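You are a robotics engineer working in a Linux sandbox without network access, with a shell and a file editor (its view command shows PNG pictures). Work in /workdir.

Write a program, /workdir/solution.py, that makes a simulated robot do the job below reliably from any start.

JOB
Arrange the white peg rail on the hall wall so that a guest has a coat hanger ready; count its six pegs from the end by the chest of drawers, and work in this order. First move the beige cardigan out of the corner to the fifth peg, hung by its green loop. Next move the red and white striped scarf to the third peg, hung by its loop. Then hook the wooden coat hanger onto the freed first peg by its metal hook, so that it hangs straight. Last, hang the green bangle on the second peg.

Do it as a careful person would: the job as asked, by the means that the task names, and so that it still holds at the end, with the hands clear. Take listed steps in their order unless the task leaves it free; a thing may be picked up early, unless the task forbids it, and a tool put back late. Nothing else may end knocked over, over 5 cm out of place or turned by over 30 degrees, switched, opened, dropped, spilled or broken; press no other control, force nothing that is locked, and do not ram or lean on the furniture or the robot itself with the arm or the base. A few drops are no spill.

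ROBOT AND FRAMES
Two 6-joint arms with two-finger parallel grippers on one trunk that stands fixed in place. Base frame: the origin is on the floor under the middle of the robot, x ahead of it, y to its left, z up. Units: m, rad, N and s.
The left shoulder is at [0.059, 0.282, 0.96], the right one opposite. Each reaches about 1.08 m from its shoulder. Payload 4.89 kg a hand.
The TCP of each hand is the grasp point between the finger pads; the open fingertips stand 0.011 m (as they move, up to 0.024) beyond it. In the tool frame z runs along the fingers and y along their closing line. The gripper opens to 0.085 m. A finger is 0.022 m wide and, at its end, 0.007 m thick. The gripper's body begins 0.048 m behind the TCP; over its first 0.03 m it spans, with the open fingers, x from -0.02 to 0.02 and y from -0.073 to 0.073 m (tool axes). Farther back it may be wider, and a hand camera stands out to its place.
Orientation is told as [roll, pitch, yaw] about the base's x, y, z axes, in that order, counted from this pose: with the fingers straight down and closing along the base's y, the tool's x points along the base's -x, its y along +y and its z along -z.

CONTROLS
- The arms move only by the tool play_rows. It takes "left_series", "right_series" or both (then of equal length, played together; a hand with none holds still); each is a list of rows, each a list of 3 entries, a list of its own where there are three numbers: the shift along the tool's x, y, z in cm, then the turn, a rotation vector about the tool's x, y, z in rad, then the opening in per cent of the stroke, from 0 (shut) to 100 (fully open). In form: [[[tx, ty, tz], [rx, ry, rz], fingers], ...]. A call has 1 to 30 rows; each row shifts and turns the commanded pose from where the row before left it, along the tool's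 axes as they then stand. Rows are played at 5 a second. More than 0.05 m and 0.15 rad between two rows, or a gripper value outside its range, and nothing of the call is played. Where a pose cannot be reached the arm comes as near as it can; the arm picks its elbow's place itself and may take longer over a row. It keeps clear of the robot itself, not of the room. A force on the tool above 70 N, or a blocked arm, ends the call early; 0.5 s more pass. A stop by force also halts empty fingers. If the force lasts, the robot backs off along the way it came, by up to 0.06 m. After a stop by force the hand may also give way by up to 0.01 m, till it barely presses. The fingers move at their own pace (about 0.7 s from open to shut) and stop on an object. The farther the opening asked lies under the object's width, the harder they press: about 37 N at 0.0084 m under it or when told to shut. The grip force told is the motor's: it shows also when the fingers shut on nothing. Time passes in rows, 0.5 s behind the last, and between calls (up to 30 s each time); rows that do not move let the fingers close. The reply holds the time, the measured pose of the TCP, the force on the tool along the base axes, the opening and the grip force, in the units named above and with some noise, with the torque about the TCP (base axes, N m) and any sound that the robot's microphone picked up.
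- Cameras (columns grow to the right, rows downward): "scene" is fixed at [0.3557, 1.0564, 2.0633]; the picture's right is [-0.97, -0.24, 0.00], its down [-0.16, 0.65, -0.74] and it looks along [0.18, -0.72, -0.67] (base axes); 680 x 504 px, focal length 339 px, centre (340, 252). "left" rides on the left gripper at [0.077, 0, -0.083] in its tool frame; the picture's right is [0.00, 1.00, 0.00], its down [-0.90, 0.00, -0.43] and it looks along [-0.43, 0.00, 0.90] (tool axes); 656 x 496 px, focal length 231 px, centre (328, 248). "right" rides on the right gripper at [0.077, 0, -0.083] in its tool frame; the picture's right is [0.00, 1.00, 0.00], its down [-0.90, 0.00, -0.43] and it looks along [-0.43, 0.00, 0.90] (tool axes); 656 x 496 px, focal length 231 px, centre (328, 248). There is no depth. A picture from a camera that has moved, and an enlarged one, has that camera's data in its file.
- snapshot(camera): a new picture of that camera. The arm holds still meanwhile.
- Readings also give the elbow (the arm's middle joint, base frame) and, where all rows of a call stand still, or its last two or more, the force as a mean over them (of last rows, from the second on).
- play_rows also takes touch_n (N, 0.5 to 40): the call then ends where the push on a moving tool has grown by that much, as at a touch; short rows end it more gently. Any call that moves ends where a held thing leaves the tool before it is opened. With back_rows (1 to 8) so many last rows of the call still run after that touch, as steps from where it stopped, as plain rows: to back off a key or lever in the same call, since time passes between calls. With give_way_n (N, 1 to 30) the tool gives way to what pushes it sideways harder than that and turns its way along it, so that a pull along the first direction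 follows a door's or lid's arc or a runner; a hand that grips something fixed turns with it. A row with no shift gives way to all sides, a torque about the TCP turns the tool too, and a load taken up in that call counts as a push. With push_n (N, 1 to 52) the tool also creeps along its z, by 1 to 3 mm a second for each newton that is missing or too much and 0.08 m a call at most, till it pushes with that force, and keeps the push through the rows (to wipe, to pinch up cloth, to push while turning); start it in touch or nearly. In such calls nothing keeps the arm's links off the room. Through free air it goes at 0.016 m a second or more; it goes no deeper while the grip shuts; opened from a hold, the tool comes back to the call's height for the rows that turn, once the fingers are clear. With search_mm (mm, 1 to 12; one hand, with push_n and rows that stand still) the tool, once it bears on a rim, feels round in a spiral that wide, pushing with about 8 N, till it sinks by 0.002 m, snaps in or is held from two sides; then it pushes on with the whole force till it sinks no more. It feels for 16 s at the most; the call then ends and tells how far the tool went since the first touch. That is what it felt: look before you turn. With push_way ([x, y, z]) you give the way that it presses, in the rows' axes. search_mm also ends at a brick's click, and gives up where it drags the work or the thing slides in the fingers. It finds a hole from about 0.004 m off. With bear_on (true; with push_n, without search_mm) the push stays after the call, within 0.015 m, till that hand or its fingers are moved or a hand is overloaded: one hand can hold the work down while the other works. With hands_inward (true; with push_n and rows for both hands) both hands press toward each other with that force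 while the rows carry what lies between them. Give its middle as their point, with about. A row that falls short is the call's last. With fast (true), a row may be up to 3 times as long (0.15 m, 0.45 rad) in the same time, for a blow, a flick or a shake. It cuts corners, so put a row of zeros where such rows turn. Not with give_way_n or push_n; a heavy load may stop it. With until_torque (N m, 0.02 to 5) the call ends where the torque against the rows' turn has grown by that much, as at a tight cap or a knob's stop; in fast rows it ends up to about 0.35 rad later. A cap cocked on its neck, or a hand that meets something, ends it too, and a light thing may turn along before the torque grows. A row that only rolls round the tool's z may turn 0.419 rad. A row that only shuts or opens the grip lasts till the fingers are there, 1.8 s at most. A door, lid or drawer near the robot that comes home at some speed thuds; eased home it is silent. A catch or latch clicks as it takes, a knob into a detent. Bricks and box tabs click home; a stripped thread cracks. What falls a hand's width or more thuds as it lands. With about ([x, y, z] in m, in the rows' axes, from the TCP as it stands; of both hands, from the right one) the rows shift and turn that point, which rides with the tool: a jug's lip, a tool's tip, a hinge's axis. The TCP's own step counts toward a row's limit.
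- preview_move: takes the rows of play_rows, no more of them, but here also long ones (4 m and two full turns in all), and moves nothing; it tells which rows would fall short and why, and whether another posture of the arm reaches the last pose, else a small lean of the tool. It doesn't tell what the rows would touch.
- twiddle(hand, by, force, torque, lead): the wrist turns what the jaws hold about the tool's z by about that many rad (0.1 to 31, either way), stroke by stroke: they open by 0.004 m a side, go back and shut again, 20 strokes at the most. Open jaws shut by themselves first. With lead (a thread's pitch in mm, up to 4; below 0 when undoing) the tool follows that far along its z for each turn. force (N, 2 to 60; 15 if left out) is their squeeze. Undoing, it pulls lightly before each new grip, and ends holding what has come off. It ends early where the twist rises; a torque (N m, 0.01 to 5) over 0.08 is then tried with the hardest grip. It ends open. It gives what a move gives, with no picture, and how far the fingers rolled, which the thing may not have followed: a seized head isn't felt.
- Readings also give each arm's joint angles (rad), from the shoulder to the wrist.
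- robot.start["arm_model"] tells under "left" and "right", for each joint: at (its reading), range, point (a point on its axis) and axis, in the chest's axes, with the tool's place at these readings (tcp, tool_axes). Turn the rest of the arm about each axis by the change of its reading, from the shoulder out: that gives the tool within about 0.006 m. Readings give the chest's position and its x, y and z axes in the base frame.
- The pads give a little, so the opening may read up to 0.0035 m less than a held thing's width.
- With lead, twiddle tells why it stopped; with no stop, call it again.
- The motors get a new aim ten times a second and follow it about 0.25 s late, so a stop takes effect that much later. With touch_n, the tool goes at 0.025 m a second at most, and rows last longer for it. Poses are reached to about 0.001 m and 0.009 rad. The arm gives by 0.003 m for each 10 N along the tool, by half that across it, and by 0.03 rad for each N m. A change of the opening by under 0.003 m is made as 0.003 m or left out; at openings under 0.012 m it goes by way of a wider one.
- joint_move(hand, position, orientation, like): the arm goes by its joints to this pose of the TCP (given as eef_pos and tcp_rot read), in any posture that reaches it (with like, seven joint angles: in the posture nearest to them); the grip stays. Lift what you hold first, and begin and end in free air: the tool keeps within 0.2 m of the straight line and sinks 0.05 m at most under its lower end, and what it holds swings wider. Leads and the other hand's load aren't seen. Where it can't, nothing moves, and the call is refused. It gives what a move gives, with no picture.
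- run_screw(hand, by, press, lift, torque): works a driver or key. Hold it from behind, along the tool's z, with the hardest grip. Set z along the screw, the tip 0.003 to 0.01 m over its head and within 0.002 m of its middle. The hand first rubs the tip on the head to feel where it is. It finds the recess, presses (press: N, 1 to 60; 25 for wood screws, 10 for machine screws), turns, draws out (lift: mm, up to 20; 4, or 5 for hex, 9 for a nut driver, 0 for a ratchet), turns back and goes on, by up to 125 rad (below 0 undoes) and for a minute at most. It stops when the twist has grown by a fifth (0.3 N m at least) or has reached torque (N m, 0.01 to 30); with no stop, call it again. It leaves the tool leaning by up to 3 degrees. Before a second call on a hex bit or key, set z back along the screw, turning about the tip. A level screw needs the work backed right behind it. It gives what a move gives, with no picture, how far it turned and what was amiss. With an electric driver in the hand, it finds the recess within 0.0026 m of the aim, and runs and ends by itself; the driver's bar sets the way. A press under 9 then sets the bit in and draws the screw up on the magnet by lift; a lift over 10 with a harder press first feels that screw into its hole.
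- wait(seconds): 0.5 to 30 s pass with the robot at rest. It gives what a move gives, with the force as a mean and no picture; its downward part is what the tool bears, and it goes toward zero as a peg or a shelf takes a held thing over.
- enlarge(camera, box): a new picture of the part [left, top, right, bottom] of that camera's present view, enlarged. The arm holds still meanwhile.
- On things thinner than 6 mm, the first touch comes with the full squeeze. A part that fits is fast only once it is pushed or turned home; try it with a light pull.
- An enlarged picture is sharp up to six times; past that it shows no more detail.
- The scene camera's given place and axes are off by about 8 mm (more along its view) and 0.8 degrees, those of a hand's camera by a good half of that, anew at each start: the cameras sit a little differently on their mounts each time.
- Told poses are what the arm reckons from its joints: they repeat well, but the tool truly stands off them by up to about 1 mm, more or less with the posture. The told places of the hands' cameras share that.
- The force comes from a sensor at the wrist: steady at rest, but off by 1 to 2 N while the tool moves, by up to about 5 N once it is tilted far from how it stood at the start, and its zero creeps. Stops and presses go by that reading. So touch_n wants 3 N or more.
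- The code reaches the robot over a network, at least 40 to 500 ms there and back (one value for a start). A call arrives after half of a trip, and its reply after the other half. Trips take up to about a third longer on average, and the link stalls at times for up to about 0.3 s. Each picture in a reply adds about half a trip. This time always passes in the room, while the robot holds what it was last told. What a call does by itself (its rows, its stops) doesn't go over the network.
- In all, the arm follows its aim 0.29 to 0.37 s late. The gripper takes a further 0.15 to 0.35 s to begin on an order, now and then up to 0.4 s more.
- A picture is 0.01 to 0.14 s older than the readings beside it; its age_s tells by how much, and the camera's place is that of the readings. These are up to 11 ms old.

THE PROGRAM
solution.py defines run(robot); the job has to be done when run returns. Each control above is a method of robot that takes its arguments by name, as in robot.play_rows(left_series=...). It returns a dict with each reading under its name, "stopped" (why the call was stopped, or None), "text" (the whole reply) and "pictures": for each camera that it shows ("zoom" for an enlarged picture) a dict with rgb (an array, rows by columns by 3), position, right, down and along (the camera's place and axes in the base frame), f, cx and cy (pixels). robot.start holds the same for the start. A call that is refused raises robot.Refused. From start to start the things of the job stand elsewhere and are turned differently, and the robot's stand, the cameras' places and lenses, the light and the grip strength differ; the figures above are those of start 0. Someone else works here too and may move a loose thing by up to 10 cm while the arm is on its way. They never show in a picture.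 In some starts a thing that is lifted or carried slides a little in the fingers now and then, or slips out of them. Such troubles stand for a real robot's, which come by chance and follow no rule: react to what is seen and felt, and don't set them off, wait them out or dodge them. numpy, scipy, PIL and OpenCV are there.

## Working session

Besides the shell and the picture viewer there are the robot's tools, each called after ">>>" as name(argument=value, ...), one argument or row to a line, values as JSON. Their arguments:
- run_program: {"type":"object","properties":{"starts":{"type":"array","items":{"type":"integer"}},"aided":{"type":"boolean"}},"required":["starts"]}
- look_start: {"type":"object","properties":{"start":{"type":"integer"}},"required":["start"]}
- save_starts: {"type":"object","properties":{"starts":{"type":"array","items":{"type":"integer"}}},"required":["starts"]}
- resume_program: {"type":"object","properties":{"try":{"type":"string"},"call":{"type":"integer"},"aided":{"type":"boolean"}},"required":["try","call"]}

Start 0 reads:
time: 0.0
left_eef_pos: [0.5125, 0.2821, 1.2299]
left_tcp_rot: [0.0, 0.0, 0.002]
left_force: [0.0, 0.0, 0.0]
left_moment: [0.0, 0.0, 0.0]
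left_opening: 0.0851
left_gripper_force: 0.1
left_joint angles: [0.009, -0.068, 0.0, 1.412, 1.346, 1.571, 0.009]
left_elbow: [0.0309, 0.4129, 1.3841]
right_eef_pos: [0.3014, -0.5418, 1.2298]
right_tcp_rot: [0.001, 0.0, -0.002]
right_force: [0.0, 0.0, 0.0]
right_moment: [0.0, 0.0, 0.0]
right_opening: 0.0851
right_gripper_force: 0.1
right_joint angles: [-0.984, -0.562, 0.0, 1.735, 1.173, 1.573, -0.983]
right_elbow: [-0.0591, -0.2271, 1.3201]
chest position: [0.0, 0.0001, 0.96]
chest axes: [[1.0, 0.0, 0.0], [0.0, 1.0, 0.0], [0.0, 0.0, 1.0]]
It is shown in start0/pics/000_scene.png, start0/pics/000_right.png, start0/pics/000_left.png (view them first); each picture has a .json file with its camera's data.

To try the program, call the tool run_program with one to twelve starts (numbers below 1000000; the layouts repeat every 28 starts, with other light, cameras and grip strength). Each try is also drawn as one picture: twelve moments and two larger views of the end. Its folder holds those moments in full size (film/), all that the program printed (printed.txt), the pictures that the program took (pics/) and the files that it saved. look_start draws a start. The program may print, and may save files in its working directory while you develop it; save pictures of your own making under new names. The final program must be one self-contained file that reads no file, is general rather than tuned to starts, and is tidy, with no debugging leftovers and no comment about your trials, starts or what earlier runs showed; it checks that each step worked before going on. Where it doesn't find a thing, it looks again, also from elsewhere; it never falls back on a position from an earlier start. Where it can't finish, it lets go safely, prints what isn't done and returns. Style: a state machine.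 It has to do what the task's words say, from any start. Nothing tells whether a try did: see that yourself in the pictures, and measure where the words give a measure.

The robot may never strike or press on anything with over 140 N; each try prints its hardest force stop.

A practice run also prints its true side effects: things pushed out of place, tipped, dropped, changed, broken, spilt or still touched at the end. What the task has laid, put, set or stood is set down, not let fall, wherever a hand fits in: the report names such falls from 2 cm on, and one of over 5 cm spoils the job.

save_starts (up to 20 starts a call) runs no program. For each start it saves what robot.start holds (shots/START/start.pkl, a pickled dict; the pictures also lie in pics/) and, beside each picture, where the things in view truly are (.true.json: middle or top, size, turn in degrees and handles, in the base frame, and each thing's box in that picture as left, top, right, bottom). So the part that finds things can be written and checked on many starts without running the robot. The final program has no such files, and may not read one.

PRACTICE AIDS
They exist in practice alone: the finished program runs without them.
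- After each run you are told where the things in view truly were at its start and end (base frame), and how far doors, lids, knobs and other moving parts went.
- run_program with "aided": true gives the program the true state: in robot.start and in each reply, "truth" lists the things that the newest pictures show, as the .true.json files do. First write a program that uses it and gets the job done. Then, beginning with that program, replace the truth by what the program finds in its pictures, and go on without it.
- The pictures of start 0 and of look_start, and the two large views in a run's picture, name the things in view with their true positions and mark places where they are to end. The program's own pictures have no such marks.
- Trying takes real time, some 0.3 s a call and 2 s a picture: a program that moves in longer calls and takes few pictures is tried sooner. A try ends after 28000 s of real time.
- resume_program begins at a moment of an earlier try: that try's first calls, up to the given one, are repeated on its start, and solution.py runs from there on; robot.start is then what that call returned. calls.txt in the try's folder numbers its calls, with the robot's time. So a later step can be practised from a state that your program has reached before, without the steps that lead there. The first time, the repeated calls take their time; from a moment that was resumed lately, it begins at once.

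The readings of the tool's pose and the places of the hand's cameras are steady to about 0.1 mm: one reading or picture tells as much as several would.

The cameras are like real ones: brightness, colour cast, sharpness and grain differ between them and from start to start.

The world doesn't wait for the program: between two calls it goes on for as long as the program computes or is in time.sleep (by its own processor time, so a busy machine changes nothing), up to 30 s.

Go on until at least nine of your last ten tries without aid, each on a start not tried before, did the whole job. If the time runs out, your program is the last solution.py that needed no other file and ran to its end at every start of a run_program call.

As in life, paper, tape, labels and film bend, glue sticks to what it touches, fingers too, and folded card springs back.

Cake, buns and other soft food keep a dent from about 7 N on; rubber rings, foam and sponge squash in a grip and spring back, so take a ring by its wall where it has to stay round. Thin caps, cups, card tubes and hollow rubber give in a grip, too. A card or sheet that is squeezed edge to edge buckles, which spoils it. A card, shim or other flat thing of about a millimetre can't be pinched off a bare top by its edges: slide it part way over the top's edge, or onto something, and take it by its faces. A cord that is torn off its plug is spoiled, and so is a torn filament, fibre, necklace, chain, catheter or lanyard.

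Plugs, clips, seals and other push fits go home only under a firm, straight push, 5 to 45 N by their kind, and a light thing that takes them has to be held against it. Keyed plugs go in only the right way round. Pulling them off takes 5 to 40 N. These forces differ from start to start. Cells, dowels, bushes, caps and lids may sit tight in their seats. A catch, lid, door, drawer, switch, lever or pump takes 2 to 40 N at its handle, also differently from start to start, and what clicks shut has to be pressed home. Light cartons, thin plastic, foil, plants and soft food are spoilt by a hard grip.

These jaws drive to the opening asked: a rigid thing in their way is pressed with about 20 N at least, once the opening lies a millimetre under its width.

```bash
cd /workdir; ls -laR . | head -50; cat start0/pics/*.json; nproc; python3 -c "import cv2,scipy,numpy;print(cv2.__version__,scipy.__version__,numpy.__version__)"
```

```text
.:
total 16
drwxr-xr-x  4 agent agent 4096 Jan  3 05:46 .
drwxr-xr-x 22 root  root  4096 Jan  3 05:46 ..
drwxr-xr-x  2 agent agent 4096 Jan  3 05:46 pics
drwxr-xr-x  3 agent agent 4096 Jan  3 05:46 start0

./pics:
total 8
drwxr-xr-x 2 agent agent 4096 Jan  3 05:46 .
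drwxr-xr-x 4 agent agent 4096 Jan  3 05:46 ..

./start0:
total 12
drwxr-xr-x 3 agent agent 4096 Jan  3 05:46 .
drwxr-xr-x 4 agent agent 4096 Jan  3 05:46 ..
drwxr-xr-x 2 agent agent 4096 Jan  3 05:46 pics

./start0/pics:
total 1376
drwxr-xr-x 2 agent agent   4096 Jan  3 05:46 .
drwxr-xr-x 3 agent agent   4096 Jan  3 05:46 ..
-rw-r--r-- 1 agent agent    189 Jan  1  1970 000_left.json
-rw-r--r-- 1 agent agent 427564 Jan  1  1970 000_left.png
-rw-r--r-- 1 agent agent    196 Jan  1  1970 000_right.json
-rw-r--r-- 1 agent agent 460246 Jan  1  1970 000_right.png
-rw-r--r-- 1 agent agent    199 Jan  1  1970 000_scene.json
-rw-r--r-- 1 agent agent 494340 Jan  1  1970 000_scene.png
{"position": [0.4367, 0.2828, 1.313], "right": [-0.001, 1.0, 0.0], "down": [0.9022, 0.001, 0.4314], "along": [0.4314, 0.0005, -0.9022], "f": 230.9, "cx": 328.0, "cy": 248.0, "age_s": 0.023}{"position": [0.2252, -0.5418, 1.3128], "right": [0.0014, 1.0, -0.0013], "down": [0.9028, -0.0007, 0.4301], "along": [0.43, -0.0018, -0.9028], "f": 230.9, "cx": 328.0, "cy": 248.0, "age_s": 0.043}{"position": [0.3557, 1.0564, 2.0633], "right": [-0.9704, -0.2413, 0.0], "down": [-0.1613, 0.6486, -0.7438], "along": [0.1795, -0.7218, -0.6684], "f": 339.2, "cx": 340.0, "cy": 252.0, "age_s": 0.116}2
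4.12.0 1.16.1 2.3.5
```

View /workdir/start0/pics/000_scene.png

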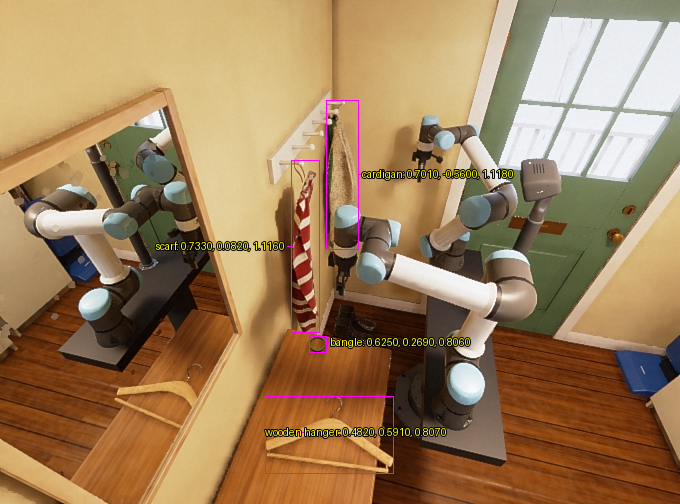

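View /workdir/start0/pics/000_left.png

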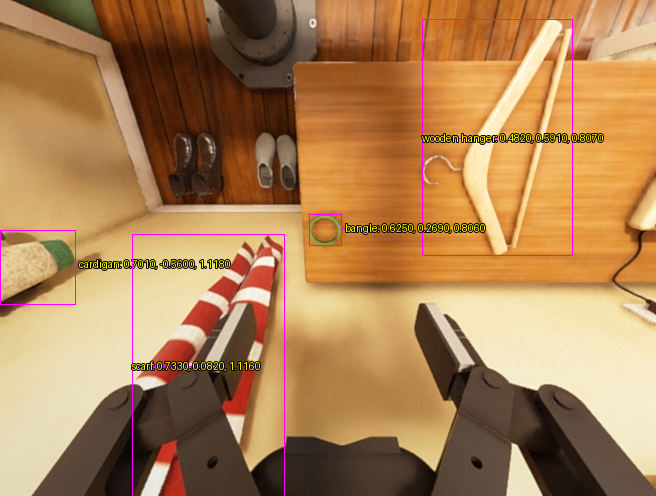

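View /workdir/start0/pics/000_right.png

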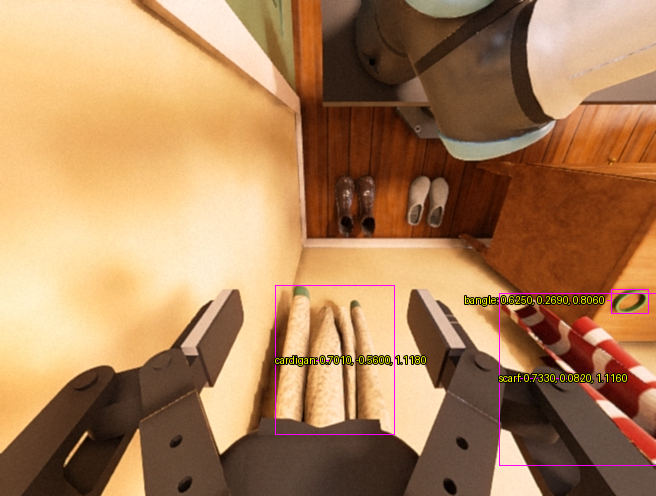

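>>> save_starts(
  starts=[0,1,2,3,4,5,6,7,8,9,10,11,12,13],
)

```text
shots/0: start.pkl, pics/000_scene.true.json, pics/000_right.true.json, pics/000_left.true.json
shots/1: start.pkl, pics/000_scene.true.json, pics/000_right.true.json, pics/000_left.true.json
shots/2: start.pkl, pics/000_scene.true.json, pics/000_right.true.json, pics/000_left.true.json
shots/3: start.pkl, pics/000_scene.true.json, pics/000_right.true.json, pics/000_left.true.json
shots/4: start.pkl, pics/000_scene.true.json, pics/000_right.true.json, pics/000_left.true.json
shots/5: start.pkl, pics/000_scene.true.json, pics/000_right.true.json, pics/000_left.true.json
shots/6: start.pkl, pics/000_scene.true.json, pics/000_right.true.json, pics/000_left.true.json
shots/7: start.pkl, pics/000_scene.true.json, pics/000_right.true.json, pics/000_left.true.json
shots/8: start.pkl, pics/000_scene.true.json, pics/000_right.true.json, pics/000_left.true.json
shots/9: start.pkl, pics/000_scene.true.json, pics/000_right.true.json, pics/000_left.true.json
shots/10: start.pkl, pics/000_scene.true.json, pics/000_right.true.json, pics/000_left.true.json
shots/11: start.pkl, pics/000_scene.true.json, pics/000_right.true.json, pics/000_left.true.json
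shots/12: start.pkl, pics/000_scene.true.json, pics/000_right.true.json, pics/000_left.true.json
shots/13: start.pkl, pics/000_scene.true.json, pics/000_right.true.json, pics/000_left.true.json
```

>>> look_start(
  start=1,
)

```text
time: 0.0
left_eef_pos: [0.5136, 0.2822, 1.2294]
left_tcp_rot: [0.0, 0.0, 0.0]
left_force: [0.0, 0.0, 0.0]
left_moment: [0.0, 0.0, 0.0]
left_opening: 0.0852
left_gripper_force: 0.1
left_joint angles: [0.009, -0.065, 0.0, 1.41, 1.346, 1.571, 0.009]
left_elbow: [0.033, 0.4132, 1.384]
right_eef_pos: [0.3244, -0.5187, 1.2299]
right_tcp_rot: [0.0, 0.0, 0.0]
right_force: [0.0, 0.0, 0.0]
right_moment: [0.0, 0.0, 0.0]
right_opening: 0.0852
right_gripper_force: 0.1
right_joint angles: [-0.852, -0.532, 0.0, 1.723, 1.19, 1.571, -0.852]
right_elbow: [-0.0772, -0.2531, 1.326]
chest position: [-0.0, -0.0001, 0.9601]
chest axes: [[1.0, 0.0, 0.0], [0.0, 1.0, 0.0], [0.0, 0.0, 1.0]]
pictures: runs/002_start1/pics/000_scene.png, runs/002_start1/pics/000_right.png, runs/002_start1/pics/000_left.png
```

>>> save_starts(
  starts=[14,15,16,17,18,19,20,21,22,23,24,25,26,27],
)

```text
shots/14: start.pkl, pics/000_scene.true.json, pics/000_right.true.json, pics/000_left.true.json
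shots/15: start.pkl, pics/000_scene.true.json, pics/000_right.true.json, pics/000_left.true.json
shots/16: start.pkl, pics/000_scene.true.json, pics/000_right.true.json, pics/000_left.true.json
shots/17: start.pkl, pics/000_scene.true.json, pics/000_right.true.json, pics/000_left.true.json
shots/18: start.pkl, pics/000_scene.true.json, pics/000_right.true.json, pics/000_left.true.json
shots/19: start.pkl, pics/000_scene.true.json, pics/000_right.true.json, pics/000_left.true.json
shots/20: start.pkl, pics/000_scene.true.json, pics/000_right.true.json, pics/000_left.true.json
shots/21: start.pkl, pics/000_scene.true.json, pics/000_right.true.json, pics/000_left.true.json
shots/22: start.pkl, pics/000_scene.true.json, pics/000_right.true.json, pics/000_left.true.json
shots/23: start.pkl, pics/000_scene.true.json, pics/000_right.true.json, pics/000_left.true.json
shots/24: start.pkl, pics/000_scene.true.json, pics/000_right.true.json, pics/000_left.true.json
shots/25: start.pkl, pics/000_scene.true.json, pics/000_right.true.json, pics/000_left.true.json
shots/26: start.pkl, pics/000_scene.true.json, pics/000_right.true.json, pics/000_left.true.json
shots/27: start.pkl, pics/000_scene.true.json, pics/000_right.true.json, pics/000_left.true.json
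```

```bash
cd /workdir; ls shots/0 shots/0/pics; cat shots/0/pics/*.true.json; python3 -c "
import pickle
d=pickle.load(open('shots/0/start.pkl','rb'))
for k,v in d.items():
    if k!='pictures': print(k,v)
for k,v in d['pictures'].items(): print(k,{a:b for a,b in v.items() if a!='rgb'})
"
```

```text
shots/0:
pics
start.pkl

shots/0/pics:
000_left.json
000_left.png
000_left.true.json
000_right.json
000_right.png
000_right.true.json
000_scene.json
000_scene.png
000_scene.true.json
{"time_s": 0.0, "things": [{"name": "cardigan", "centre": [0.701, -0.56, 1.118], "size": [0.229, 0.836, 0.175], "yaw": 86.0, "tilt": 93, "foot_top_z": [0.658, 1.578], "handles": [[0.754, -0.538, 1.498]], "box": [0, 230, 75, 304]}, {"name": "fifth peg rail hook", "top": [0.746, -0.408, 1.563], "size": [0.008, 0.015], "yaw": -90.0}, {"name": "scarf", "centre": [0.733, 0.082, 1.116], "size": [0.198, 0.864, 0.133], "yaw": -90.0, "tilt": 103, "foot_top_z": [0.663, 1.569], "handles": [[0.693, 0.098, 1.481]], "box": [132, 234, 284, 496]}, {"name": "third peg rail hook", "top": [0.746, -0.158, 1.563], "size": [0.008, 0.015], "yaw": -90.0}, {"name": "wooden hanger", "centre": [0.482, 0.591, 0.807], "size": [0.439, 0.232, 0.014], "yaw": -174.0, "tilt": 0, "foot_top_z": [0.8, 0.814], "box": [422, 19, 572, 255]}, {"name": "left peg rail hook", "top": [0.746, 0.092, 1.563], "size": [0.008, 0.015], "yaw": -90.0}, {"name": "bangle", "centre": [0.625, 0.269, 0.806], "size": [0.074, 0.074, 0.012], "yaw": -104.0, "tilt": 0, "foot_top_z": [0.8, 0.812], "box": [309, 214, 341, 245]}, {"name": "second peg rail hook", "top": [0.746, -0.033, 1.563], "size": [0.008, 0.015], "yaw": -90.0}]}{"time_s": 0.0, "things": [{"name": "cardigan", "centre": [0.701, -0.56, 1.118], "size": [0.229, 0.836, 0.175], "yaw": 86.0, "tilt":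 93, "foot_top_z": [0.658, 1.578], "handles": [[0.754, -0.538, 1.498]], "box": [275, 285, 394, 434]}, {"name": "fifth peg rail hook", "top": [0.746, -0.408, 1.563], "size": [0.008, 0.015], "yaw": -90.0}, {"name": "scarf", "centre": [0.733, 0.082, 1.116], "size": [0.198, 0.864, 0.133], "yaw": -90.0, "tilt": 103, "foot_top_z": [0.663, 1.569], "handles": [[0.693, 0.098, 1.481]], "box": [499, 293, 656, 465]}, {"name": "third peg rail hook", "top": [0.746, -0.158, 1.563], "size": [0.008, 0.015], "yaw": -90.0}, {"name": "wooden hanger", "centre": [0.482, 0.591, 0.807], "size": [0.439, 0.232, 0.014], "yaw": -174.0, "tilt": 0, "foot_top_z": [0.8, 0.814]}, {"name": "left peg rail hook", "top": [0.746, 0.092, 1.563], "size": [0.008, 0.015], "yaw": -90.0}, {"name": "bangle", "centre": [0.625, 0.269, 0.806], "size": [0.074, 0.074, 0.012], "yaw": -104.0, "tilt": 0, "foot_top_z": [0.8, 0.812], "box": [611, 289, 648, 313]}, {"name": "second peg rail hook", "top": [0.746, -0.033, 1.563], "size": [0.008, 0.015], "yaw": -90.0}]}{"time_s": 0.0, "things": [{"name": "cardigan", "centre": [0.701, -0.56, 1.118], "size": [0.229, 0.836, 0.175], "yaw": 86.0, "tilt": 93, "foot_top_z": [0.658, 1.578], "handles": [[0.754, -0.538, 1.498]], "box": [326, 100, 358, 249]}, {"name": "fifth peg rail hook", "top": [0.746, -0.408, 1.563], "size": [0.008, 0.015], "yaw": -90.0}, {"name": "scarf", "centre": [0.733, 0.082, 1.116], "size": [0.198, 0.864, 0.133], "yaw": -90.0, "tilt": 103, "foot_top_z": [0.663, 1.569], "handles": [[0.693, 0.098, 1.481]], "box": [291, 160, 319, 332]}, {"name": "third peg rail hook", "top": [0.746, -0.158, 1.563], "size": [0.008, 0.015], "yaw": -90.0}, {"name": "wooden hanger", "centre": [0.482, 0.591, 0.807], "size": [0.439, 0.232, 0.014], "yaw": -174.0, "tilt": 0, "foot_top_z": [0.8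, 0.814], "box": [265, 396, 393, 473]}, {"name": "left peg rail hook", "top": [0.746, 0.092, 1.563], "size": [0.008, 0.015], "yaw": -90.0}, {"name": "bangle", "centre": [0.625, 0.269, 0.806], "size": [0.074, 0.074, 0.012], "yaw": -104.0, "tilt": 0, "foot_top_z": [0.8, 0.812], "box": [309, 336, 326, 352]}, {"name": "second peg rail hook", "top": [0.746, -0.033, 1.563], "size": [0.008, 0.015], "yaw": -90.0}]}stopped None
text time: 0.0
left_eef_pos: [0.5125, 0.2821, 1.2299]
left_tcp_rot: [0.0, 0.0, 0.002]
left_force: [0.0, 0.0, 0.0]
left_moment: [0.0, 0.0, 0.0]
left_opening: 0.0851
left_gripper_force: 0.1
left_joint angles: [0.009, -0.068, 0.0, 1.412, 1.346, 1.571, 0.009]
left_elbow: [0.0309, 0.4129, 1.3841]
right_eef_pos: [0.3014, -0.5418, 1.2298]
right_tcp_rot: [0.001, 0.0, -0.002]
right_force: [0.0, 0.0, 0.0]
right_moment: [0.0, 0.0, 0.0]
right_opening: 0.0851
right_gripper_force: 0.1
right_joint angles: [-0.984, -0.562, 0.0, 1.735, 1.173, 1.573, -0.983]
right_elbow: [-0.0591, -0.2271, 1.3201]
chest position: [0.0, 0.0001, 0.96]
chest axes: [[1.0, 0.0, 0.0], [0.0, 1.0, 0.0], [0.0, 0.0, 1.0]]
time 0.0
left_eef_pos [0.5125, 0.2821, 1.2299]
left_tcp_rot [0.0, 0.0, 0.002]
left_force [0.0, 0.0, 0.0]
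left_moment [0.0, 0.0, 0.0]
left_opening 0.0851
left_gripper_force 0.1
left_joint angles [0.009, -0.068, 0.0, 1.412, 1.346, 1.571, 0.009]
left_elbow [0.0309, 0.4129, 1.3841]
right_eef_pos [0.3014, -0.5418, 1.2298]
right_tcp_rot [0.001, 0.0, -0.002]
right_force [0.0, 0.0, 0.0]
right_moment [0.0, 0.0, 0.0]
right_opening 0.0851
right_gripper_force 0.1
right_joint angles [-0.984, -0.562, 0.0, 1.735, 1.173, 1.573, -0.983]
right_elbow [-0.0591, -0.2271, 1.3201]
chest position [0.0, 0.0001, 0.96]
chest axes [[1.0, 0.0, 0.0], [0.0, 1.0, 0.0], [0.0, 0.0, 1.0]]
arm_model {'left': {'at': [0.00838, -0.0672, 0.0, 1.41215, 1.34565, 1.57097, 0.00925], 'range': [[-2.96706, 2.96706], [-1.65806, 1.95477], [0.0, 0.0], [0.03491, 2.86234], [-1.15192, 4.76475], [-2.96706, 2.96706], [-3.05433, 3.05433]], 'point': [[0.06, 0.42, 0.0], [0.0589, 0.282, 0.0], [0.0589, 0.282, 0.0], [0.0314, 0.4132, 0.424], [0.4134, 0.4101, 0.5119], [0.4123, 0.2831, 0.5119], [0.5124, 0.2822, 0.4119]], 'axis': [[0.0, 0.0, -1.0], [0.0083, 1.0, 0.0], [0.0, 0.0, 0.0], [0.0083, 1.0, 0.0], [-0.0083, -1.0, 0.0], [1.0, -0.0083, 0.0008], [-0.0008, -0.0002, 1.0]], 'slides': [False, False, False, False, False, False, False], 'tcp': [0.5125, 0.2823, 0.2699], 'tool_axes': [[-1.0, -0.0009, -0.0008], [-0.0009, 1.0, 0.0002], [0.0008, 0.0002, -1.0]]}, 'right': {'at': [-0.98471, -0.56182, 0.0, 1.73416, 1.17269, 1.57167, -0.98314], 'range': [[-2.96706, 2.96706], [-1.65806, 1.95477], [0.0, 0.0], [0.03491, 2.86234], [-1.15192, 4.76475], [-2.96706, 2.96706], [-3.05433, 3.05433]], 'point': [[0.06, -0.42, 0.0], [0.175, -0.3437, 0.0], [0.175, -0.3437, 0.0], [-0.0594, -0.2275, 0.3597], [0.1404, -0.5285, 0.5118], [0.2462, -0.4582, 0.5118], [0.3015, -0.5416, 0.4118]], 'axis': [[0.0, 0.0, 1.0], [0.8331, 0.5531, 0.0], [0.0, 0.0, 0.0], [0.8331, 0.5531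, 0.0], [-0.8331, -0.5531, 0.0], [-0.5531, 0.8331, -0.0003], [-0.0006, -0.0008, -1.0]], 'slides': [False, False, False, False, False, False, False], 'tcp': [0.3014, -0.5418, 0.2698], 'tool_axes': [[-1.0, 0.0016, 0.0006], [0.0016, 1.0, -0.0008], [-0.0006, -0.0008, -1.0]]}}
scene {'position': array([0.3557, 1.0564, 2.0633]), 'right': array([-0.9704, -0.2413,  0.    ]), 'down': array([-0.1613,  0.6486, -0.7438]), 'along': array([ 0.1795, -0.7218, -0.6684]), 'f': 339.2, 'cx': 340.0, 'cy': 252.0, 'age_s': 0.116}
right {'position': array([ 0.2252, -0.5418,  1.3128]), 'right': array([ 0.0014,  1.    , -0.0013]), 'down': array([ 9.028e-01, -7.000e-04,  4.301e-01]), 'along': array([ 0.43  , -0.0018, -0.9028]), 'f': 230.9, 'cx': 328.0, 'cy': 248.0, 'age_s': 0.043}
left {'position': array([0.4367, 0.2828, 1.313 ]), 'right': array([-0.001,  1.   ,  0.   ]), 'down': array([0.9022, 0.001 , 0.4314]), 'along': array([ 4.314e-01,  5.000e-04, -9.022e-01]), 'f': 230.9, 'cx': 328.0, 'cy': 248.0, 'age_s': 0.023}
```

```bash
cd /workdir; cat > tab.py <<'E'
import json,pickle,numpy as np
from PIL import Image
for s in range(28):
    T={}
    for c in ['scene','left','right']:
        for t in json.load(open(f'shots/{s}/pics/000_{c}.true.json'))['things']: T[t['name']]=t
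    d=pickle.load(open(f'shots/{s}/start.pkl','rb'))
    print(s,'L',d['left_eef_pos'],'R',d['right_eef_pos'],'chest',d['chest position'],'cam',d['pictures']['scene']['position'],d['pictures']['scene']['along'],d['pictures']['scene']['f'],d['pictures']['left']['f'],d['pictures']['left']['rgb'].shape)
    print('   ',' | '.join(f"{n[:7]} {t.get('centre',t.get('top'))} {t['yaw']} {t.get('handles','')} {t['size'] if 'hook' not in n else ''}" for n,t in T.items()))
for c in ['scene','left','right']:
  for k in range(2):
    W=Image.new('RGB',(5*400,3*300))
    for i in range(14):
        W.paste(Image.open(f'shots/{k*14+i}/pics/000_{c}.png').resize((400,300)),((i%5)*400,(i//5)*300))
    W.save(f'pics/m_{c}{k}.png')
E
python3 tab.py
```

```text
0 L [0.5125, 0.2821, 1.2299] R [0.3014, -0.5418, 1.2298] chest [0.0, 0.0001, 0.96] cam [0.3557 1.0564 2.0633] [ 0.1795 -0.7218 -0.6684] 339.2 230.9 (496, 656, 3)
    cardiga [0.701, -0.56, 1.118] 86.0 [[0.754, -0.538, 1.498]] [0.229, 0.836, 0.175] | fifth p [0.746, -0.408, 1.563] -90.0   | scarf [0.733, 0.082, 1.116] -90.0 [[0.693, 0.098, 1.481]] [0.198, 0.864, 0.133] | third p [0.746, -0.158, 1.563] -90.0   | wooden  [0.482, 0.591, 0.807] -174.0  [0.439, 0.232, 0.014] | left pe [0.746, 0.092, 1.563] -90.0   | bangle [0.625, 0.269, 0.806] -104.0  [0.074, 0.074, 0.012] | second  [0.746, -0.033, 1.563] -90.0  
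1 L [0.5136, 0.2822, 1.2294] R [0.3244, -0.5187, 1.2299] chest [-0.0, -0.0001, 0.9601] cam [-0.0873  0.8982  1.93  ] [ 0.5263 -0.6301 -0.571 ] 371.1 230.9 (496, 656, 3)
    cardiga [0.751, -0.51, 1.118] 86.0 [[0.804, -0.488, 1.498]] [0.229, 0.836, 0.175] | fifth p [0.796, -0.357, 1.563] -90.0   | scarf [0.783, 0.132, 1.116] -90.0 [[0.743, 0.148, 1.481]] [0.198, 0.864, 0.133] | third p [0.796, -0.107, 1.563] -90.0   | wooden  [0.489, 0.52, 0.807] 90.0  [0.439, 0.232, 0.014] | left pe [0.796, 0.143, 1.563] -90.0   | bangle [0.667, 0.617, 0.806] -21.0  [0.074, 0.074, 0.012] | second  [0.796, 0.018, 1.563] -90.0  
2 L [0.5127, 0.2822, 1.2294] R [0.5129, -0.282, 1.23] chest [0.0001, -0.0001, 0.9599] cam [0.5335 1.035  2.156 ] [ 0.074  -0.6665 -0.7418] 324.5 230.9 (496, 656, 3)
    cardiga [0.751, -0.46, 1.118] 86.0 [[0.804, -0.438, 1.498]] [0.229, 0.836, 0.175] | fifth p [0.796, -0.307, 1.563] -90.0   | scarf [0.783, 0.182, 1.116] -90.0 [[0.743, 0.198, 1.481]] [0.198, 0.864, 0.133] | third p [0.796, -0.057, 1.563] -90.0   | wooden  [0.489, 0.57, 0.807] 90.0  [0.439, 0.232, 0.014] | left pe [0.796, 0.193, 1.563] -90.0   | bangle [0.791, 0.561, 0.806] 31.0  [0.074, 0.074, 0.012] | second  [0.796, 0.068, 1.563] -90.0  
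3 L [0.5128, 0.282, 1.2296] R [0.3257, -0.5171, 1.2298] chest [-0.0, 0.0, 0.9598] cam [-0.6376  1.8629  1.667 ] [ 0.6232 -0.7446 -0.239 ] 677.2 230.9 (496, 656, 3)
    cardiga [0.701, -0.51, 1.118] 86.0 [[0.754, -0.488, 1.498]] [0.229, 0.836, 0.175] | fifth p [0.746, -0.357, 1.563] -90.0   | scarf [0.733, 0.132, 1.116] -90.0 [[0.693, 0.148, 1.481]] [0.198, 0.864, 0.133] | third p [0.746, -0.107, 1.563] -90.0   | wooden  [0.538, 0.737, 0.807] 155.0  [0.439, 0.232, 0.014] | left pe [0.746, 0.143, 1.563] -90.0   | bangle [0.39, 0.393, 0.806] -7.0  [0.074, 0.074, 0.012] | second  [0.746, 0.018, 1.563] -90.0  
4 L [0.5128, 0.2822, 1.2292] R [0.3038, -0.5399, 1.2292] chest [-0.0, -0.0, 0.9601] cam [0.3781 1.0631 2.1514] [ 0.176  -0.6698 -0.7214] 323.3 230.9 (496, 656, 3)
    cardiga [0.801, -0.56, 1.118] 86.0 [[0.854, -0.538, 1.498]] [0.229, 0.836, 0.175] | fifth p [0.846, -0.408, 1.563] -90.0   | scarf [0.833, 0.082, 1.116] -90.0 [[0.793, 0.098, 1.481]] [0.198, 0.864, 0.133] | third p [0.846, -0.158, 1.563] -90.0   | wooden  [0.516, 0.597, 0.807] 100.0  [0.439, 0.232, 0.014] | left pe [0.846, 0.092, 1.563] -90.0   | bangle [0.634, 0.29, 0.806] 79.0  [0.074, 0.074, 0.012] | second  [0.846, -0.033, 1.563] -90.0  
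5 L [0.5126, 0.282, 1.2301] R [0.3418, -0.4979, 1.2299] chest [0.0, -0.0001, 0.9601] cam [-0.1121  0.9426  2.1444] [ 0.4949 -0.5374 -0.6828] 373.7 230.9 (496, 656, 3)
    cardiga [0.701, -0.46, 1.118] 86.0 [[0.754, -0.438, 1.498]] [0.229, 0.836, 0.175] | fifth p [0.746, -0.307, 1.563] -90.0   | scarf [0.733, 0.182, 1.116] -90.0 [[0.693, 0.198, 1.481]] [0.198, 0.864, 0.133] | third p [0.746, -0.057, 1.563] -90.0   | wooden  [0.432, 0.675, 0.807] -76.0  [0.439, 0.232, 0.014] | left pe [0.746, 0.193, 1.563] -90.0   | bangle [0.707, 0.577, 0.806] 101.0  [0.074, 0.074, 0.012] | second  [0.746, 0.068, 1.563] -90.0  
6 L [0.5127, 0.282, 1.2295] R [0.3178, -0.526, 1.2296] chest [-0.0, -0.0, 0.9601] cam [0.6982 0.914  2.2029] [-0.0949 -0.6308 -0.7702] 332.1 230.9 (496, 656, 3)
    cardiga [0.751, -0.51, 1.118] 86.0 [[0.804, -0.488, 1.498]] [0.229, 0.836, 0.175] | fifth p [0.796, -0.357, 1.563] -90.0   | scarf [0.783, 0.132, 1.116] -90.0 [[0.743, 0.148, 1.481]] [0.198, 0.864, 0.133] | third p [0.796, -0.107, 1.563] -90.0   | wooden  [0.571, 0.572, 0.807] -1.0  [0.439, 0.232, 0.014] | left pe [0.796, 0.143, 1.563] -90.0   | bangle [0.713, 0.369, 0.806] -125.0  [0.074, 0.074, 0.012] | second  [0.796, 0.018, 1.563] -90.0  
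7 L [0.5124, 0.282, 1.2294] R [0.5129, -0.2823, 1.2287] chest [0.0002, 0.0002, 0.96] cam [0.7089 1.169  1.9854] [-0.1009 -0.7561 -0.6466] 324.8 230.9 (496, 656, 3)
    cardiga [0.751, -0.46, 1.118] 86.0 [[0.804, -0.438, 1.498]] [0.229, 0.836, 0.175] | fifth p [0.796, -0.307, 1.563] -90.0   | scarf [0.783, 0.182, 1.116] -90.0 [[0.743, 0.198, 1.481]] [0.198, 0.864, 0.133] | third p [0.796, -0.057, 1.563] -90.0   | wooden  [0.489, 0.57, 0.807] 90.0  [0.439, 0.232, 0.014] | left pe [0.796, 0.193, 1.563] -90.0   | bangle [0.724, 0.481, 0.806] -119.0  [0.074, 0.074, 0.012] | second  [0.796, 0.068, 1.563] -90.0  
8 L [0.513, 0.2819, 1.2289] R [0.304, -0.5393, 1.2293] chest [-0.0, -0.0001, 0.96] cam [-0.0955  1.2265  2.228 ] [ 0.4248 -0.666  -0.6132] 462.9 230.9 (496, 656, 3)
    cardiga [0.751, -0.56, 1.118] 86.0 [[0.804, -0.538, 1.498]] [0.229, 0.836, 0.175] | fifth p [0.796, -0.408, 1.563] -90.0   | scarf [0.783, 0.082, 1.116] -90.0 [[0.743, 0.098, 1.481]] [0.198, 0.864, 0.133] | third p [0.796, -0.158, 1.563] -90.0   | wooden  [0.475, 0.539, 0.807] -77.0  [0.439, 0.232, 0.014] | left pe [0.796, 0.092, 1.563] -90.0   | bangle [0.72, 0.413, 0.806] 48.0  [0.074, 0.074, 0.012] | second  [0.796, -0.033, 1.563] -90.0  
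9 L [0.5128, 0.282, 1.2295] R [0.5125, -0.2819, 1.2299] chest [-0.0, 0.0001, 0.96] cam [0.7104 1.0158 2.1129] [-0.0506 -0.6893 -0.7227] 327.9 230.9 (496, 656, 3)
    cardiga [0.801, -0.46, 1.118] 86.0 [[0.854, -0.438, 1.498]] [0.229, 0.836, 0.175] | fifth p [0.846, -0.307, 1.563] -90.0   | scarf [0.833, 0.182, 1.116] -90.0 [[0.793, 0.198, 1.481]] [0.198, 0.864, 0.133] | third p [0.846, -0.057, 1.563] -90.0   | wooden  [0.553, 0.502, 0.807] 95.0  [0.439, 0.232, 0.014] | left pe [0.846, 0.193, 1.563] -90.0   | bangle [0.789, 0.622, 0.806] -4.0  [0.074, 0.074, 0.012] | second  [0.846, 0.068, 1.563] -90.0  
10 L [0.5131, 0.2819, 1.23] R [0.5127, -0.2824, 1.2298] chest [-0.0001, -0.0001, 0.9601] cam [0.6964 1.155  2.0074] [-0.0899 -0.7465 -0.6593] 324.4 230.9 (496, 656, 3)
    cardiga [0.751, -0.46, 1.118] 86.0 [[0.804, -0.438, 1.498]] [0.229, 0.836, 0.175] | fifth p [0.796, -0.307, 1.563] -90.0   | scarf [0.783, 0.182, 1.116] -90.0 [[0.743, 0.198, 1.481]] [0.198, 0.864, 0.133] | third p [0.796, -0.057, 1.563] -90.0   | wooden  [0.489, 0.57, 0.807] 90.0  [0.439, 0.232, 0.014] | left pe [0.796, 0.193, 1.563] -90.0   | bangle [0.676, 0.591, 0.806] -25.0  [0.074, 0.074, 0.012] | second  [0.796, 0.068, 1.563] -90.0  
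11 L [0.5123, 0.2818, 1.2301] R [0.3443, -0.4942, 1.2295] chest [0.0001, 0.0, 0.9599] cam [-0.0793  1.0915  1.9144] [ 0.4907 -0.6645 -0.5636] 364.7 230.9 (496, 656, 3)
    cardiga [0.701, -0.46, 1.118] 86.0 [[0.754, -0.438, 1.498]] [0.229, 0.836, 0.175] | fifth p [0.746, -0.307, 1.563] -90.0   | scarf [0.733, 0.182, 1.116] -90.0 [[0.693, 0.198, 1.481]] [0.198, 0.864, 0.133] | third p [0.746, -0.057, 1.563] -90.0   | wooden  [0.438, 0.642, 0.807] -95.0  [0.439, 0.232, 0.014] | left pe [0.746, 0.193, 1.563] -90.0   | bangle [0.679, 0.678, 0.806] 22.0  [0.074, 0.074, 0.012] | second  [0.746, 0.068, 1.563] -90.0  
12 L [0.5128, 0.2822, 1.2298] R [0.3277, -0.5142, 1.2299] chest [0.0001, 0.0001, 0.9601] cam [0.5797 1.1482 2.2101] [ 0.0723 -0.6582 -0.7493] 319.7 230.9 (496, 656, 3)
    cardiga [0.801, -0.51, 1.118] 86.0 [[0.854, -0.488, 1.498]] [0.229, 0.836, 0.175] | fifth p [0.846, -0.357, 1.563] -90.0   | scarf [0.833, 0.132, 1.116] -90.0 [[0.793, 0.148, 1.481]] [0.198, 0.864, 0.133] | third p [0.846, -0.107, 1.563] -90.0   | wooden  [0.648, 0.7, 0.807] -87.0  [0.439, 0.232, 0.014] | left pe [0.846, 0.143, 1.563] -90.0   | bangle [0.842, 0.602, 0.806] 61.0  [0.074, 0.074, 0.012] | second  [0.846, 0.018, 1.563] -90.0  
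13 L [0.5127, 0.2817, 1.229] R [0.2982, -0.5459, 1.2291] chest [0.0001, 0.0001, 0.9601] cam [0.3747 0.8669 2.2065] [ 0.1321 -0.628  -0.7669] 329.6 230.9 (496, 656, 3)
    cardiga [0.701, -0.56, 1.118] 86.0 [[0.754, -0.538, 1.498]] [0.229, 0.836, 0.175] | fifth p [0.746, -0.408, 1.563] -90.0   | scarf [0.733, 0.082, 1.116] -90.0 [[0.693, 0.098, 1.481]] [0.198, 0.864, 0.133] | third p [0.746, -0.158, 1.563] -90.0   | wooden  [0.439, 0.47, 0.807] 90.0  [0.439, 0.232, 0.014] | left pe [0.746, 0.092, 1.563] -90.0   | bangle [0.679, 0.309, 0.806] -87.0  [0.074, 0.074, 0.012] | second  [0.746, -0.033, 1.563] -90.0  
14 L [0.5124, 0.2819, 1.2295] R [0.3768, -0.6485, 1.2296] chest [-0.0, 0.0001, 0.96] cam [0.5113 0.8016 2.2185] [ 0.1436 -0.6194 -0.7718] 332.2 230.9 (496, 656, 3)
    cardiga [0.851, -0.61, 1.118] 86.0 [[0.904, -0.588, 1.498]] [0.229, 0.836, 0.175] | fifth p [0.896, -0.457, 1.563] -90.0   | scarf [0.883, 0.032, 1.116] -90.0 [[0.843, 0.048, 1.481]] [0.198, 0.864, 0.133] | third p [0.896, -0.207, 1.563] -90.0   | wooden  [0.583, 0.406, 0.807] 94.0  [0.439, 0.232, 0.014] | left pe [0.896, 0.043, 1.563] -90.0   | bangle [0.785, 0.499, 0.806] 46.0  [0.074, 0.074, 0.012] | second  [0.896, -0.082, 1.563] -90.0  
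15 L [0.5125, 0.2818, 1.2296] R [0.3235, -0.5207, 1.229] chest [-0.0, 0.0002, 0.96] cam [0.5672 1.0004 2.1403] [ 0.0759 -0.6768 -0.7323] 324.6 230.9 (496, 656, 3)
    cardiga [0.801, -0.51, 1.118] 86.0 [[0.854, -0.488, 1.498]] [0.229, 0.836, 0.175] | fifth p [0.846, -0.357, 1.563] -90.0   | scarf [0.833, 0.132, 1.116] -90.0 [[0.793, 0.148, 1.481]] [0.198, 0.864, 0.133] | third p [0.846, -0.107, 1.563] -90.0   | wooden  [0.539, 0.52, 0.807] 90.0  [0.439, 0.232, 0.014] | left pe [0.846, 0.143, 1.563] -90.0   | bangle [0.749, 0.581, 0.806] -60.0  [0.074, 0.074, 0.012] | second  [0.846, 0.018, 1.563] -90.0  
16 L [0.5126, 0.2818, 1.2292] R [0.3265, -0.5154, 1.2297] chest [0.0, -0.0, 0.96] cam [0.5564 1.2273 2.0351] [ 0.0437 -0.7422 -0.6687] 317.6 230.9 (496, 656, 3)
    cardiga [0.751, -0.51, 1.118] 86.0 [[0.804, -0.488, 1.498]] [0.229, 0.836, 0.175] | fifth p [0.796, -0.357, 1.563] -90.0   | scarf [0.783, 0.132, 1.116] -90.0 [[0.743, 0.148, 1.481]] [0.198, 0.864, 0.133] | third p [0.796, -0.107, 1.563] -90.0   | wooden  [0.545, 0.641, 0.807] 80.0  [0.439, 0.232, 0.014] | left pe [0.796, 0.143, 1.563] -90.0   | bangle [0.773, 0.594, 0.806] -87.0  [0.074, 0.074, 0.012] | second  [0.796, 0.018, 1.563] -90.0  
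17 L [0.5127, 0.282, 1.2296] R [0.3224, -0.5208, 1.2295] chest [-0.0001, 0.0002, 0.9601] cam [0.6282 1.1735 2.036 ] [-0.0409 -0.7381 -0.6734] 318.4 230.9 (496, 656, 3)
    cardiga [0.751, -0.51, 1.118] 86.0 [[0.804, -0.488, 1.498]] [0.229, 0.836, 0.175] | fifth p [0.796, -0.357, 1.563] -90.0   | scarf [0.783, 0.132, 1.116] -90.0 [[0.743, 0.148, 1.481]] [0.198, 0.864, 0.133] | third p [0.796, -0.107, 1.563] -90.0   | wooden  [0.471, 0.598, 0.807] -94.0  [0.439, 0.232, 0.014] | left pe [0.796, 0.143, 1.563] -90.0   | bangle [0.719, 0.466, 0.806] 71.0  [0.074, 0.074, 0.012] | second  [0.796, 0.018, 1.563] -90.0  
18 L [0.5126, 0.282, 1.2296] R [0.513, -0.2825, 1.2301] chest [0.0001, -0.0, 0.9601] cam [-0.003   0.6442  2.2072] [ 0.5078 -0.4421 -0.7394] 388.7 230.9 (496, 656, 3)
    cardiga [0.801, -0.46, 1.118] 86.0 [[0.854, -0.438, 1.498]] [0.229, 0.836, 0.175] | fifth p [0.846, -0.307, 1.563] -90.0   | scarf [0.833, 0.182, 1.116] -90.0 [[0.793, 0.198, 1.481]] [0.198, 0.864, 0.133] | third p [0.846, -0.057, 1.563] -90.0   | wooden  [0.533, 0.548, 0.807] 90.0  [0.439, 0.232, 0.014] | left pe [0.846, 0.193, 1.563] -90.0   | bangle [0.835, 0.483, 0.806] -31.0  [0.074, 0.074, 0.012] | second  [0.846, 0.068, 1.563] -90.0  
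19 L [0.5128, 0.2818, 1.2295] R [0.5131, -0.282, 1.2304] chest [0.0, 0.0002, 0.96] cam [-3.0000e-04  9.2490e-01  1.9979e+00] [ 0.4735 -0.6231 -0.6226] 360.9 230.9 (496, 656, 3)
    cardiga [0.751, -0.46, 1.118] 86.0 [[0.804, -0.438, 1.498]] [0.229, 0.836, 0.175] | fifth p [0.796, -0.307, 1.563] -90.0   | scarf [0.783, 0.182, 1.116] -90.0 [[0.743, 0.198, 1.481]] [0.198, 0.864, 0.133] | third p [0.796, -0.057, 1.563] -90.0   | wooden  [0.47, 0.532, 0.807] 92.0  [0.439, 0.232, 0.014] | left pe [0.796, 0.193, 1.563] -90.0   | bangle [0.734, 0.591, 0.806] 177.0  [0.074, 0.074, 0.012] | second  [0.796, 0.068, 1.563] -90.0  
20 L [0.5131, 0.2825, 1.2299] R [0.3217, -0.5218, 1.2288] chest [-0.0, -0.0001, 0.96] cam [0.7087 1.2163 1.9833] [-0.0846 -0.7614 -0.6428] 321.1 230.9 (496, 656, 3)
    cardiga [0.801, -0.51, 1.118] 86.0 [[0.854, -0.488, 1.498]] [0.229, 0.836, 0.175] | fifth p [0.846, -0.357, 1.563] -90.0   | scarf [0.833, 0.132, 1.116] -90.0 [[0.793, 0.148, 1.481]] [0.198, 0.864, 0.133] | third p [0.846, -0.107, 1.563] -90.0   | wooden  [0.598, 0.668, 0.807] 172.0  [0.439, 0.232, 0.014] | left pe [0.846, 0.143, 1.563] -90.0   | bangle [0.734, 0.339, 0.806] -171.0  [0.074, 0.074, 0.012] | second  [0.846, 0.018, 1.563] -90.0  
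21 L [0.5131, 0.2822, 1.229] R [0.3241, -0.5203, 1.2302] chest [-0.0, 0.0002, 0.96] cam [-0.0875  0.7584  2.1508] [ 0.5033 -0.5093 -0.6981] 373.3 230.9 (496, 656, 3)
    cardiga [0.751, -0.51, 1.118] 86.0 [[0.804, -0.488, 1.498]] [0.229, 0.836, 0.175] | fifth p [0.796, -0.357, 1.563] -90.0   | scarf [0.783, 0.132, 1.116] -90.0 [[0.743, 0.148, 1.481]] [0.198, 0.864, 0.133] | third p [0.796, -0.107, 1.563] -90.0   | wooden  [0.455, 0.568, 0.807] -94.0  [0.439, 0.232, 0.014] | left pe [0.796, 0.143, 1.563] -90.0   | bangle [0.797, 0.534, 0.806] 100.0  [0.074, 0.074, 0.012] | second  [0.796, 0.018, 1.563] -90.0  
22 L [0.5126, 0.2826, 1.2295] R [0.316, -0.5278, 1.2294] chest [-0.0, 0.0002, 0.96] cam [0.0293 1.0064 1.8974] [ 0.4519 -0.6892 -0.5664] 355.1 230.9 (496, 656, 3)
    cardiga [0.751, -0.51, 1.118] 86.0 [[0.804, -0.488, 1.498]] [0.229, 0.836, 0.175] | fifth p [0.796, -0.357, 1.563] -90.0   | scarf [0.783, 0.132, 1.116] -90.0 [[0.743, 0.148, 1.481]] [0.198, 0.864, 0.133] | third p [0.796, -0.107, 1.563] -90.0   | wooden  [0.489, 0.52, 0.807] 90.0  [0.439, 0.232, 0.014] | left pe [0.796, 0.143, 1.563] -90.0   | bangle [0.773, 0.306, 0.806] -104.0  [0.074, 0.074, 0.012] | second  [0.796, 0.018, 1.563] -90.0  
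23 L [0.5124, 0.2819, 1.2295] R [0.3227, -0.5205, 1.229] chest [0.0002, 0.0001, 0.9602] cam [0.3901 0.9401 2.1904] [ 0.1779 -0.633  -0.7534] 332.0 230.9 (496, 656, 3)
    cardiga [0.751, -0.51, 1.118] 86.0 [[0.804, -0.488, 1.498]] [0.229, 0.836, 0.175] | fifth p [0.796, -0.357, 1.563] -90.0   | scarf [0.783, 0.132, 1.116] -90.0 [[0.743, 0.148, 1.481]] [0.198, 0.864, 0.133] | third p [0.796, -0.107, 1.563] -90.0   | wooden  [0.514, 0.53, 0.807] 91.0  [0.439, 0.232, 0.014] | left pe [0.796, 0.143, 1.563] -90.0   | bangle [0.792, 0.556, 0.806] 90.0  [0.074, 0.074, 0.012] | second  [0.796, 0.018, 1.563] -90.0  
24 L [0.512, 0.2816, 1.2293] R [0.3219, -0.5211, 1.2295] chest [-0.0, 0.0001, 0.9599] cam [0.5369 1.0535 2.1707] [ 0.0577 -0.6771 -0.7337] 331.2 230.9 (496, 656, 3)
    cardiga [0.751, -0.51, 1.118] 86.0 [[0.804, -0.488, 1.498]] [0.229, 0.836, 0.175] | fifth p [0.796, -0.357, 1.563] -90.0   | scarf [0.783, 0.132, 1.116] -90.0 [[0.743, 0.148, 1.481]] [0.198, 0.864, 0.133] | third p [0.796, -0.107, 1.563] -90.0   | wooden  [0.562, 0.635, 0.807] 169.0  [0.439, 0.232, 0.014] | left pe [0.796, 0.143, 1.563] -90.0   | bangle [0.558, 0.37, 0.806] -118.0  [0.074, 0.074, 0.012] | second  [0.796, 0.018, 1.563] -90.0  
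25 L [0.5123, 0.2816, 1.2297] R [0.3366, -0.5043, 1.2294] chest [0.0001, -0.0001, 0.9601] cam [0.5813 1.1066 2.1331] [-0.0387 -0.6862 -0.7263] 322.4 230.9 (496, 656, 3)
    cardiga [0.701, -0.46, 1.118] 86.0 [[0.754, -0.438, 1.498]] [0.229, 0.836, 0.175] | fifth p [0.746, -0.307, 1.563] -90.0   | scarf [0.733, 0.182, 1.116] -90.0 [[0.693, 0.198, 1.481]] [0.198, 0.864, 0.133] | third p [0.746, -0.057, 1.563] -90.0   | wooden  [0.413, 0.612, 0.807] 91.0  [0.439, 0.232, 0.014] | left pe [0.746, 0.193, 1.563] -90.0   | bangle [0.697, 0.428, 0.806] 86.0  [0.074, 0.074, 0.012] | second  [0.746, 0.068, 1.563] -90.0  
26 L [0.5129, 0.2826, 1.2291] R [0.3028, -0.5416, 1.2298] chest [-0.0001, -0.0, 0.9599] cam [0.6471 0.9965 2.0882] [-0.085  -0.7054 -0.7037] 325.6 230.9 (496, 656, 3)
    cardiga [0.701, -0.56, 1.118] 86.0 [[0.754, -0.538, 1.498]] [0.229, 0.836, 0.175] | fifth p [0.746, -0.408, 1.563] -90.0   | scarf [0.733, 0.082, 1.116] -90.0 [[0.693, 0.098, 1.481]] [0.198, 0.864, 0.133] | third p [0.746, -0.158, 1.563] -90.0   | wooden  [0.439, 0.47, 0.807] 90.0  [0.439, 0.232, 0.014] | left pe [0.746, 0.092, 1.563] -90.0   | bangle [0.617, 0.457, 0.806] -178.0  [0.074, 0.074, 0.012] | second  [0.746, -0.033, 1.563] -90.0  
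27 L [0.5131, 0.2817, 1.2295] R [0.3071, -0.5371, 1.2297] chest [-0.0, 0.0002, 0.9599] cam [-0.2346  1.5711  1.7606] [ 0.429  -0.8273 -0.3626] 510.7 230.9 (496, 656, 3)
    cardiga [0.751, -0.56, 1.118] 86.0 [[0.804, -0.538, 1.498]] [0.229, 0.836, 0.175] | fifth p [0.796, -0.408, 1.563] -90.0   | scarf [0.783, 0.082, 1.116] -90.0 [[0.743, 0.098, 1.481]] [0.198, 0.864, 0.133] | third p [0.796, -0.158, 1.563] -90.0   | wooden  [0.523, 0.698, 0.807] 113.0  [0.439, 0.232, 0.014] | left pe [0.796, 0.092, 1.563] -90.0   | bangle [0.628, 0.318, 0.806] 65.0  [0.074, 0.074, 0.012] | second  [0.796, -0.033, 1.563] -90.0  
```

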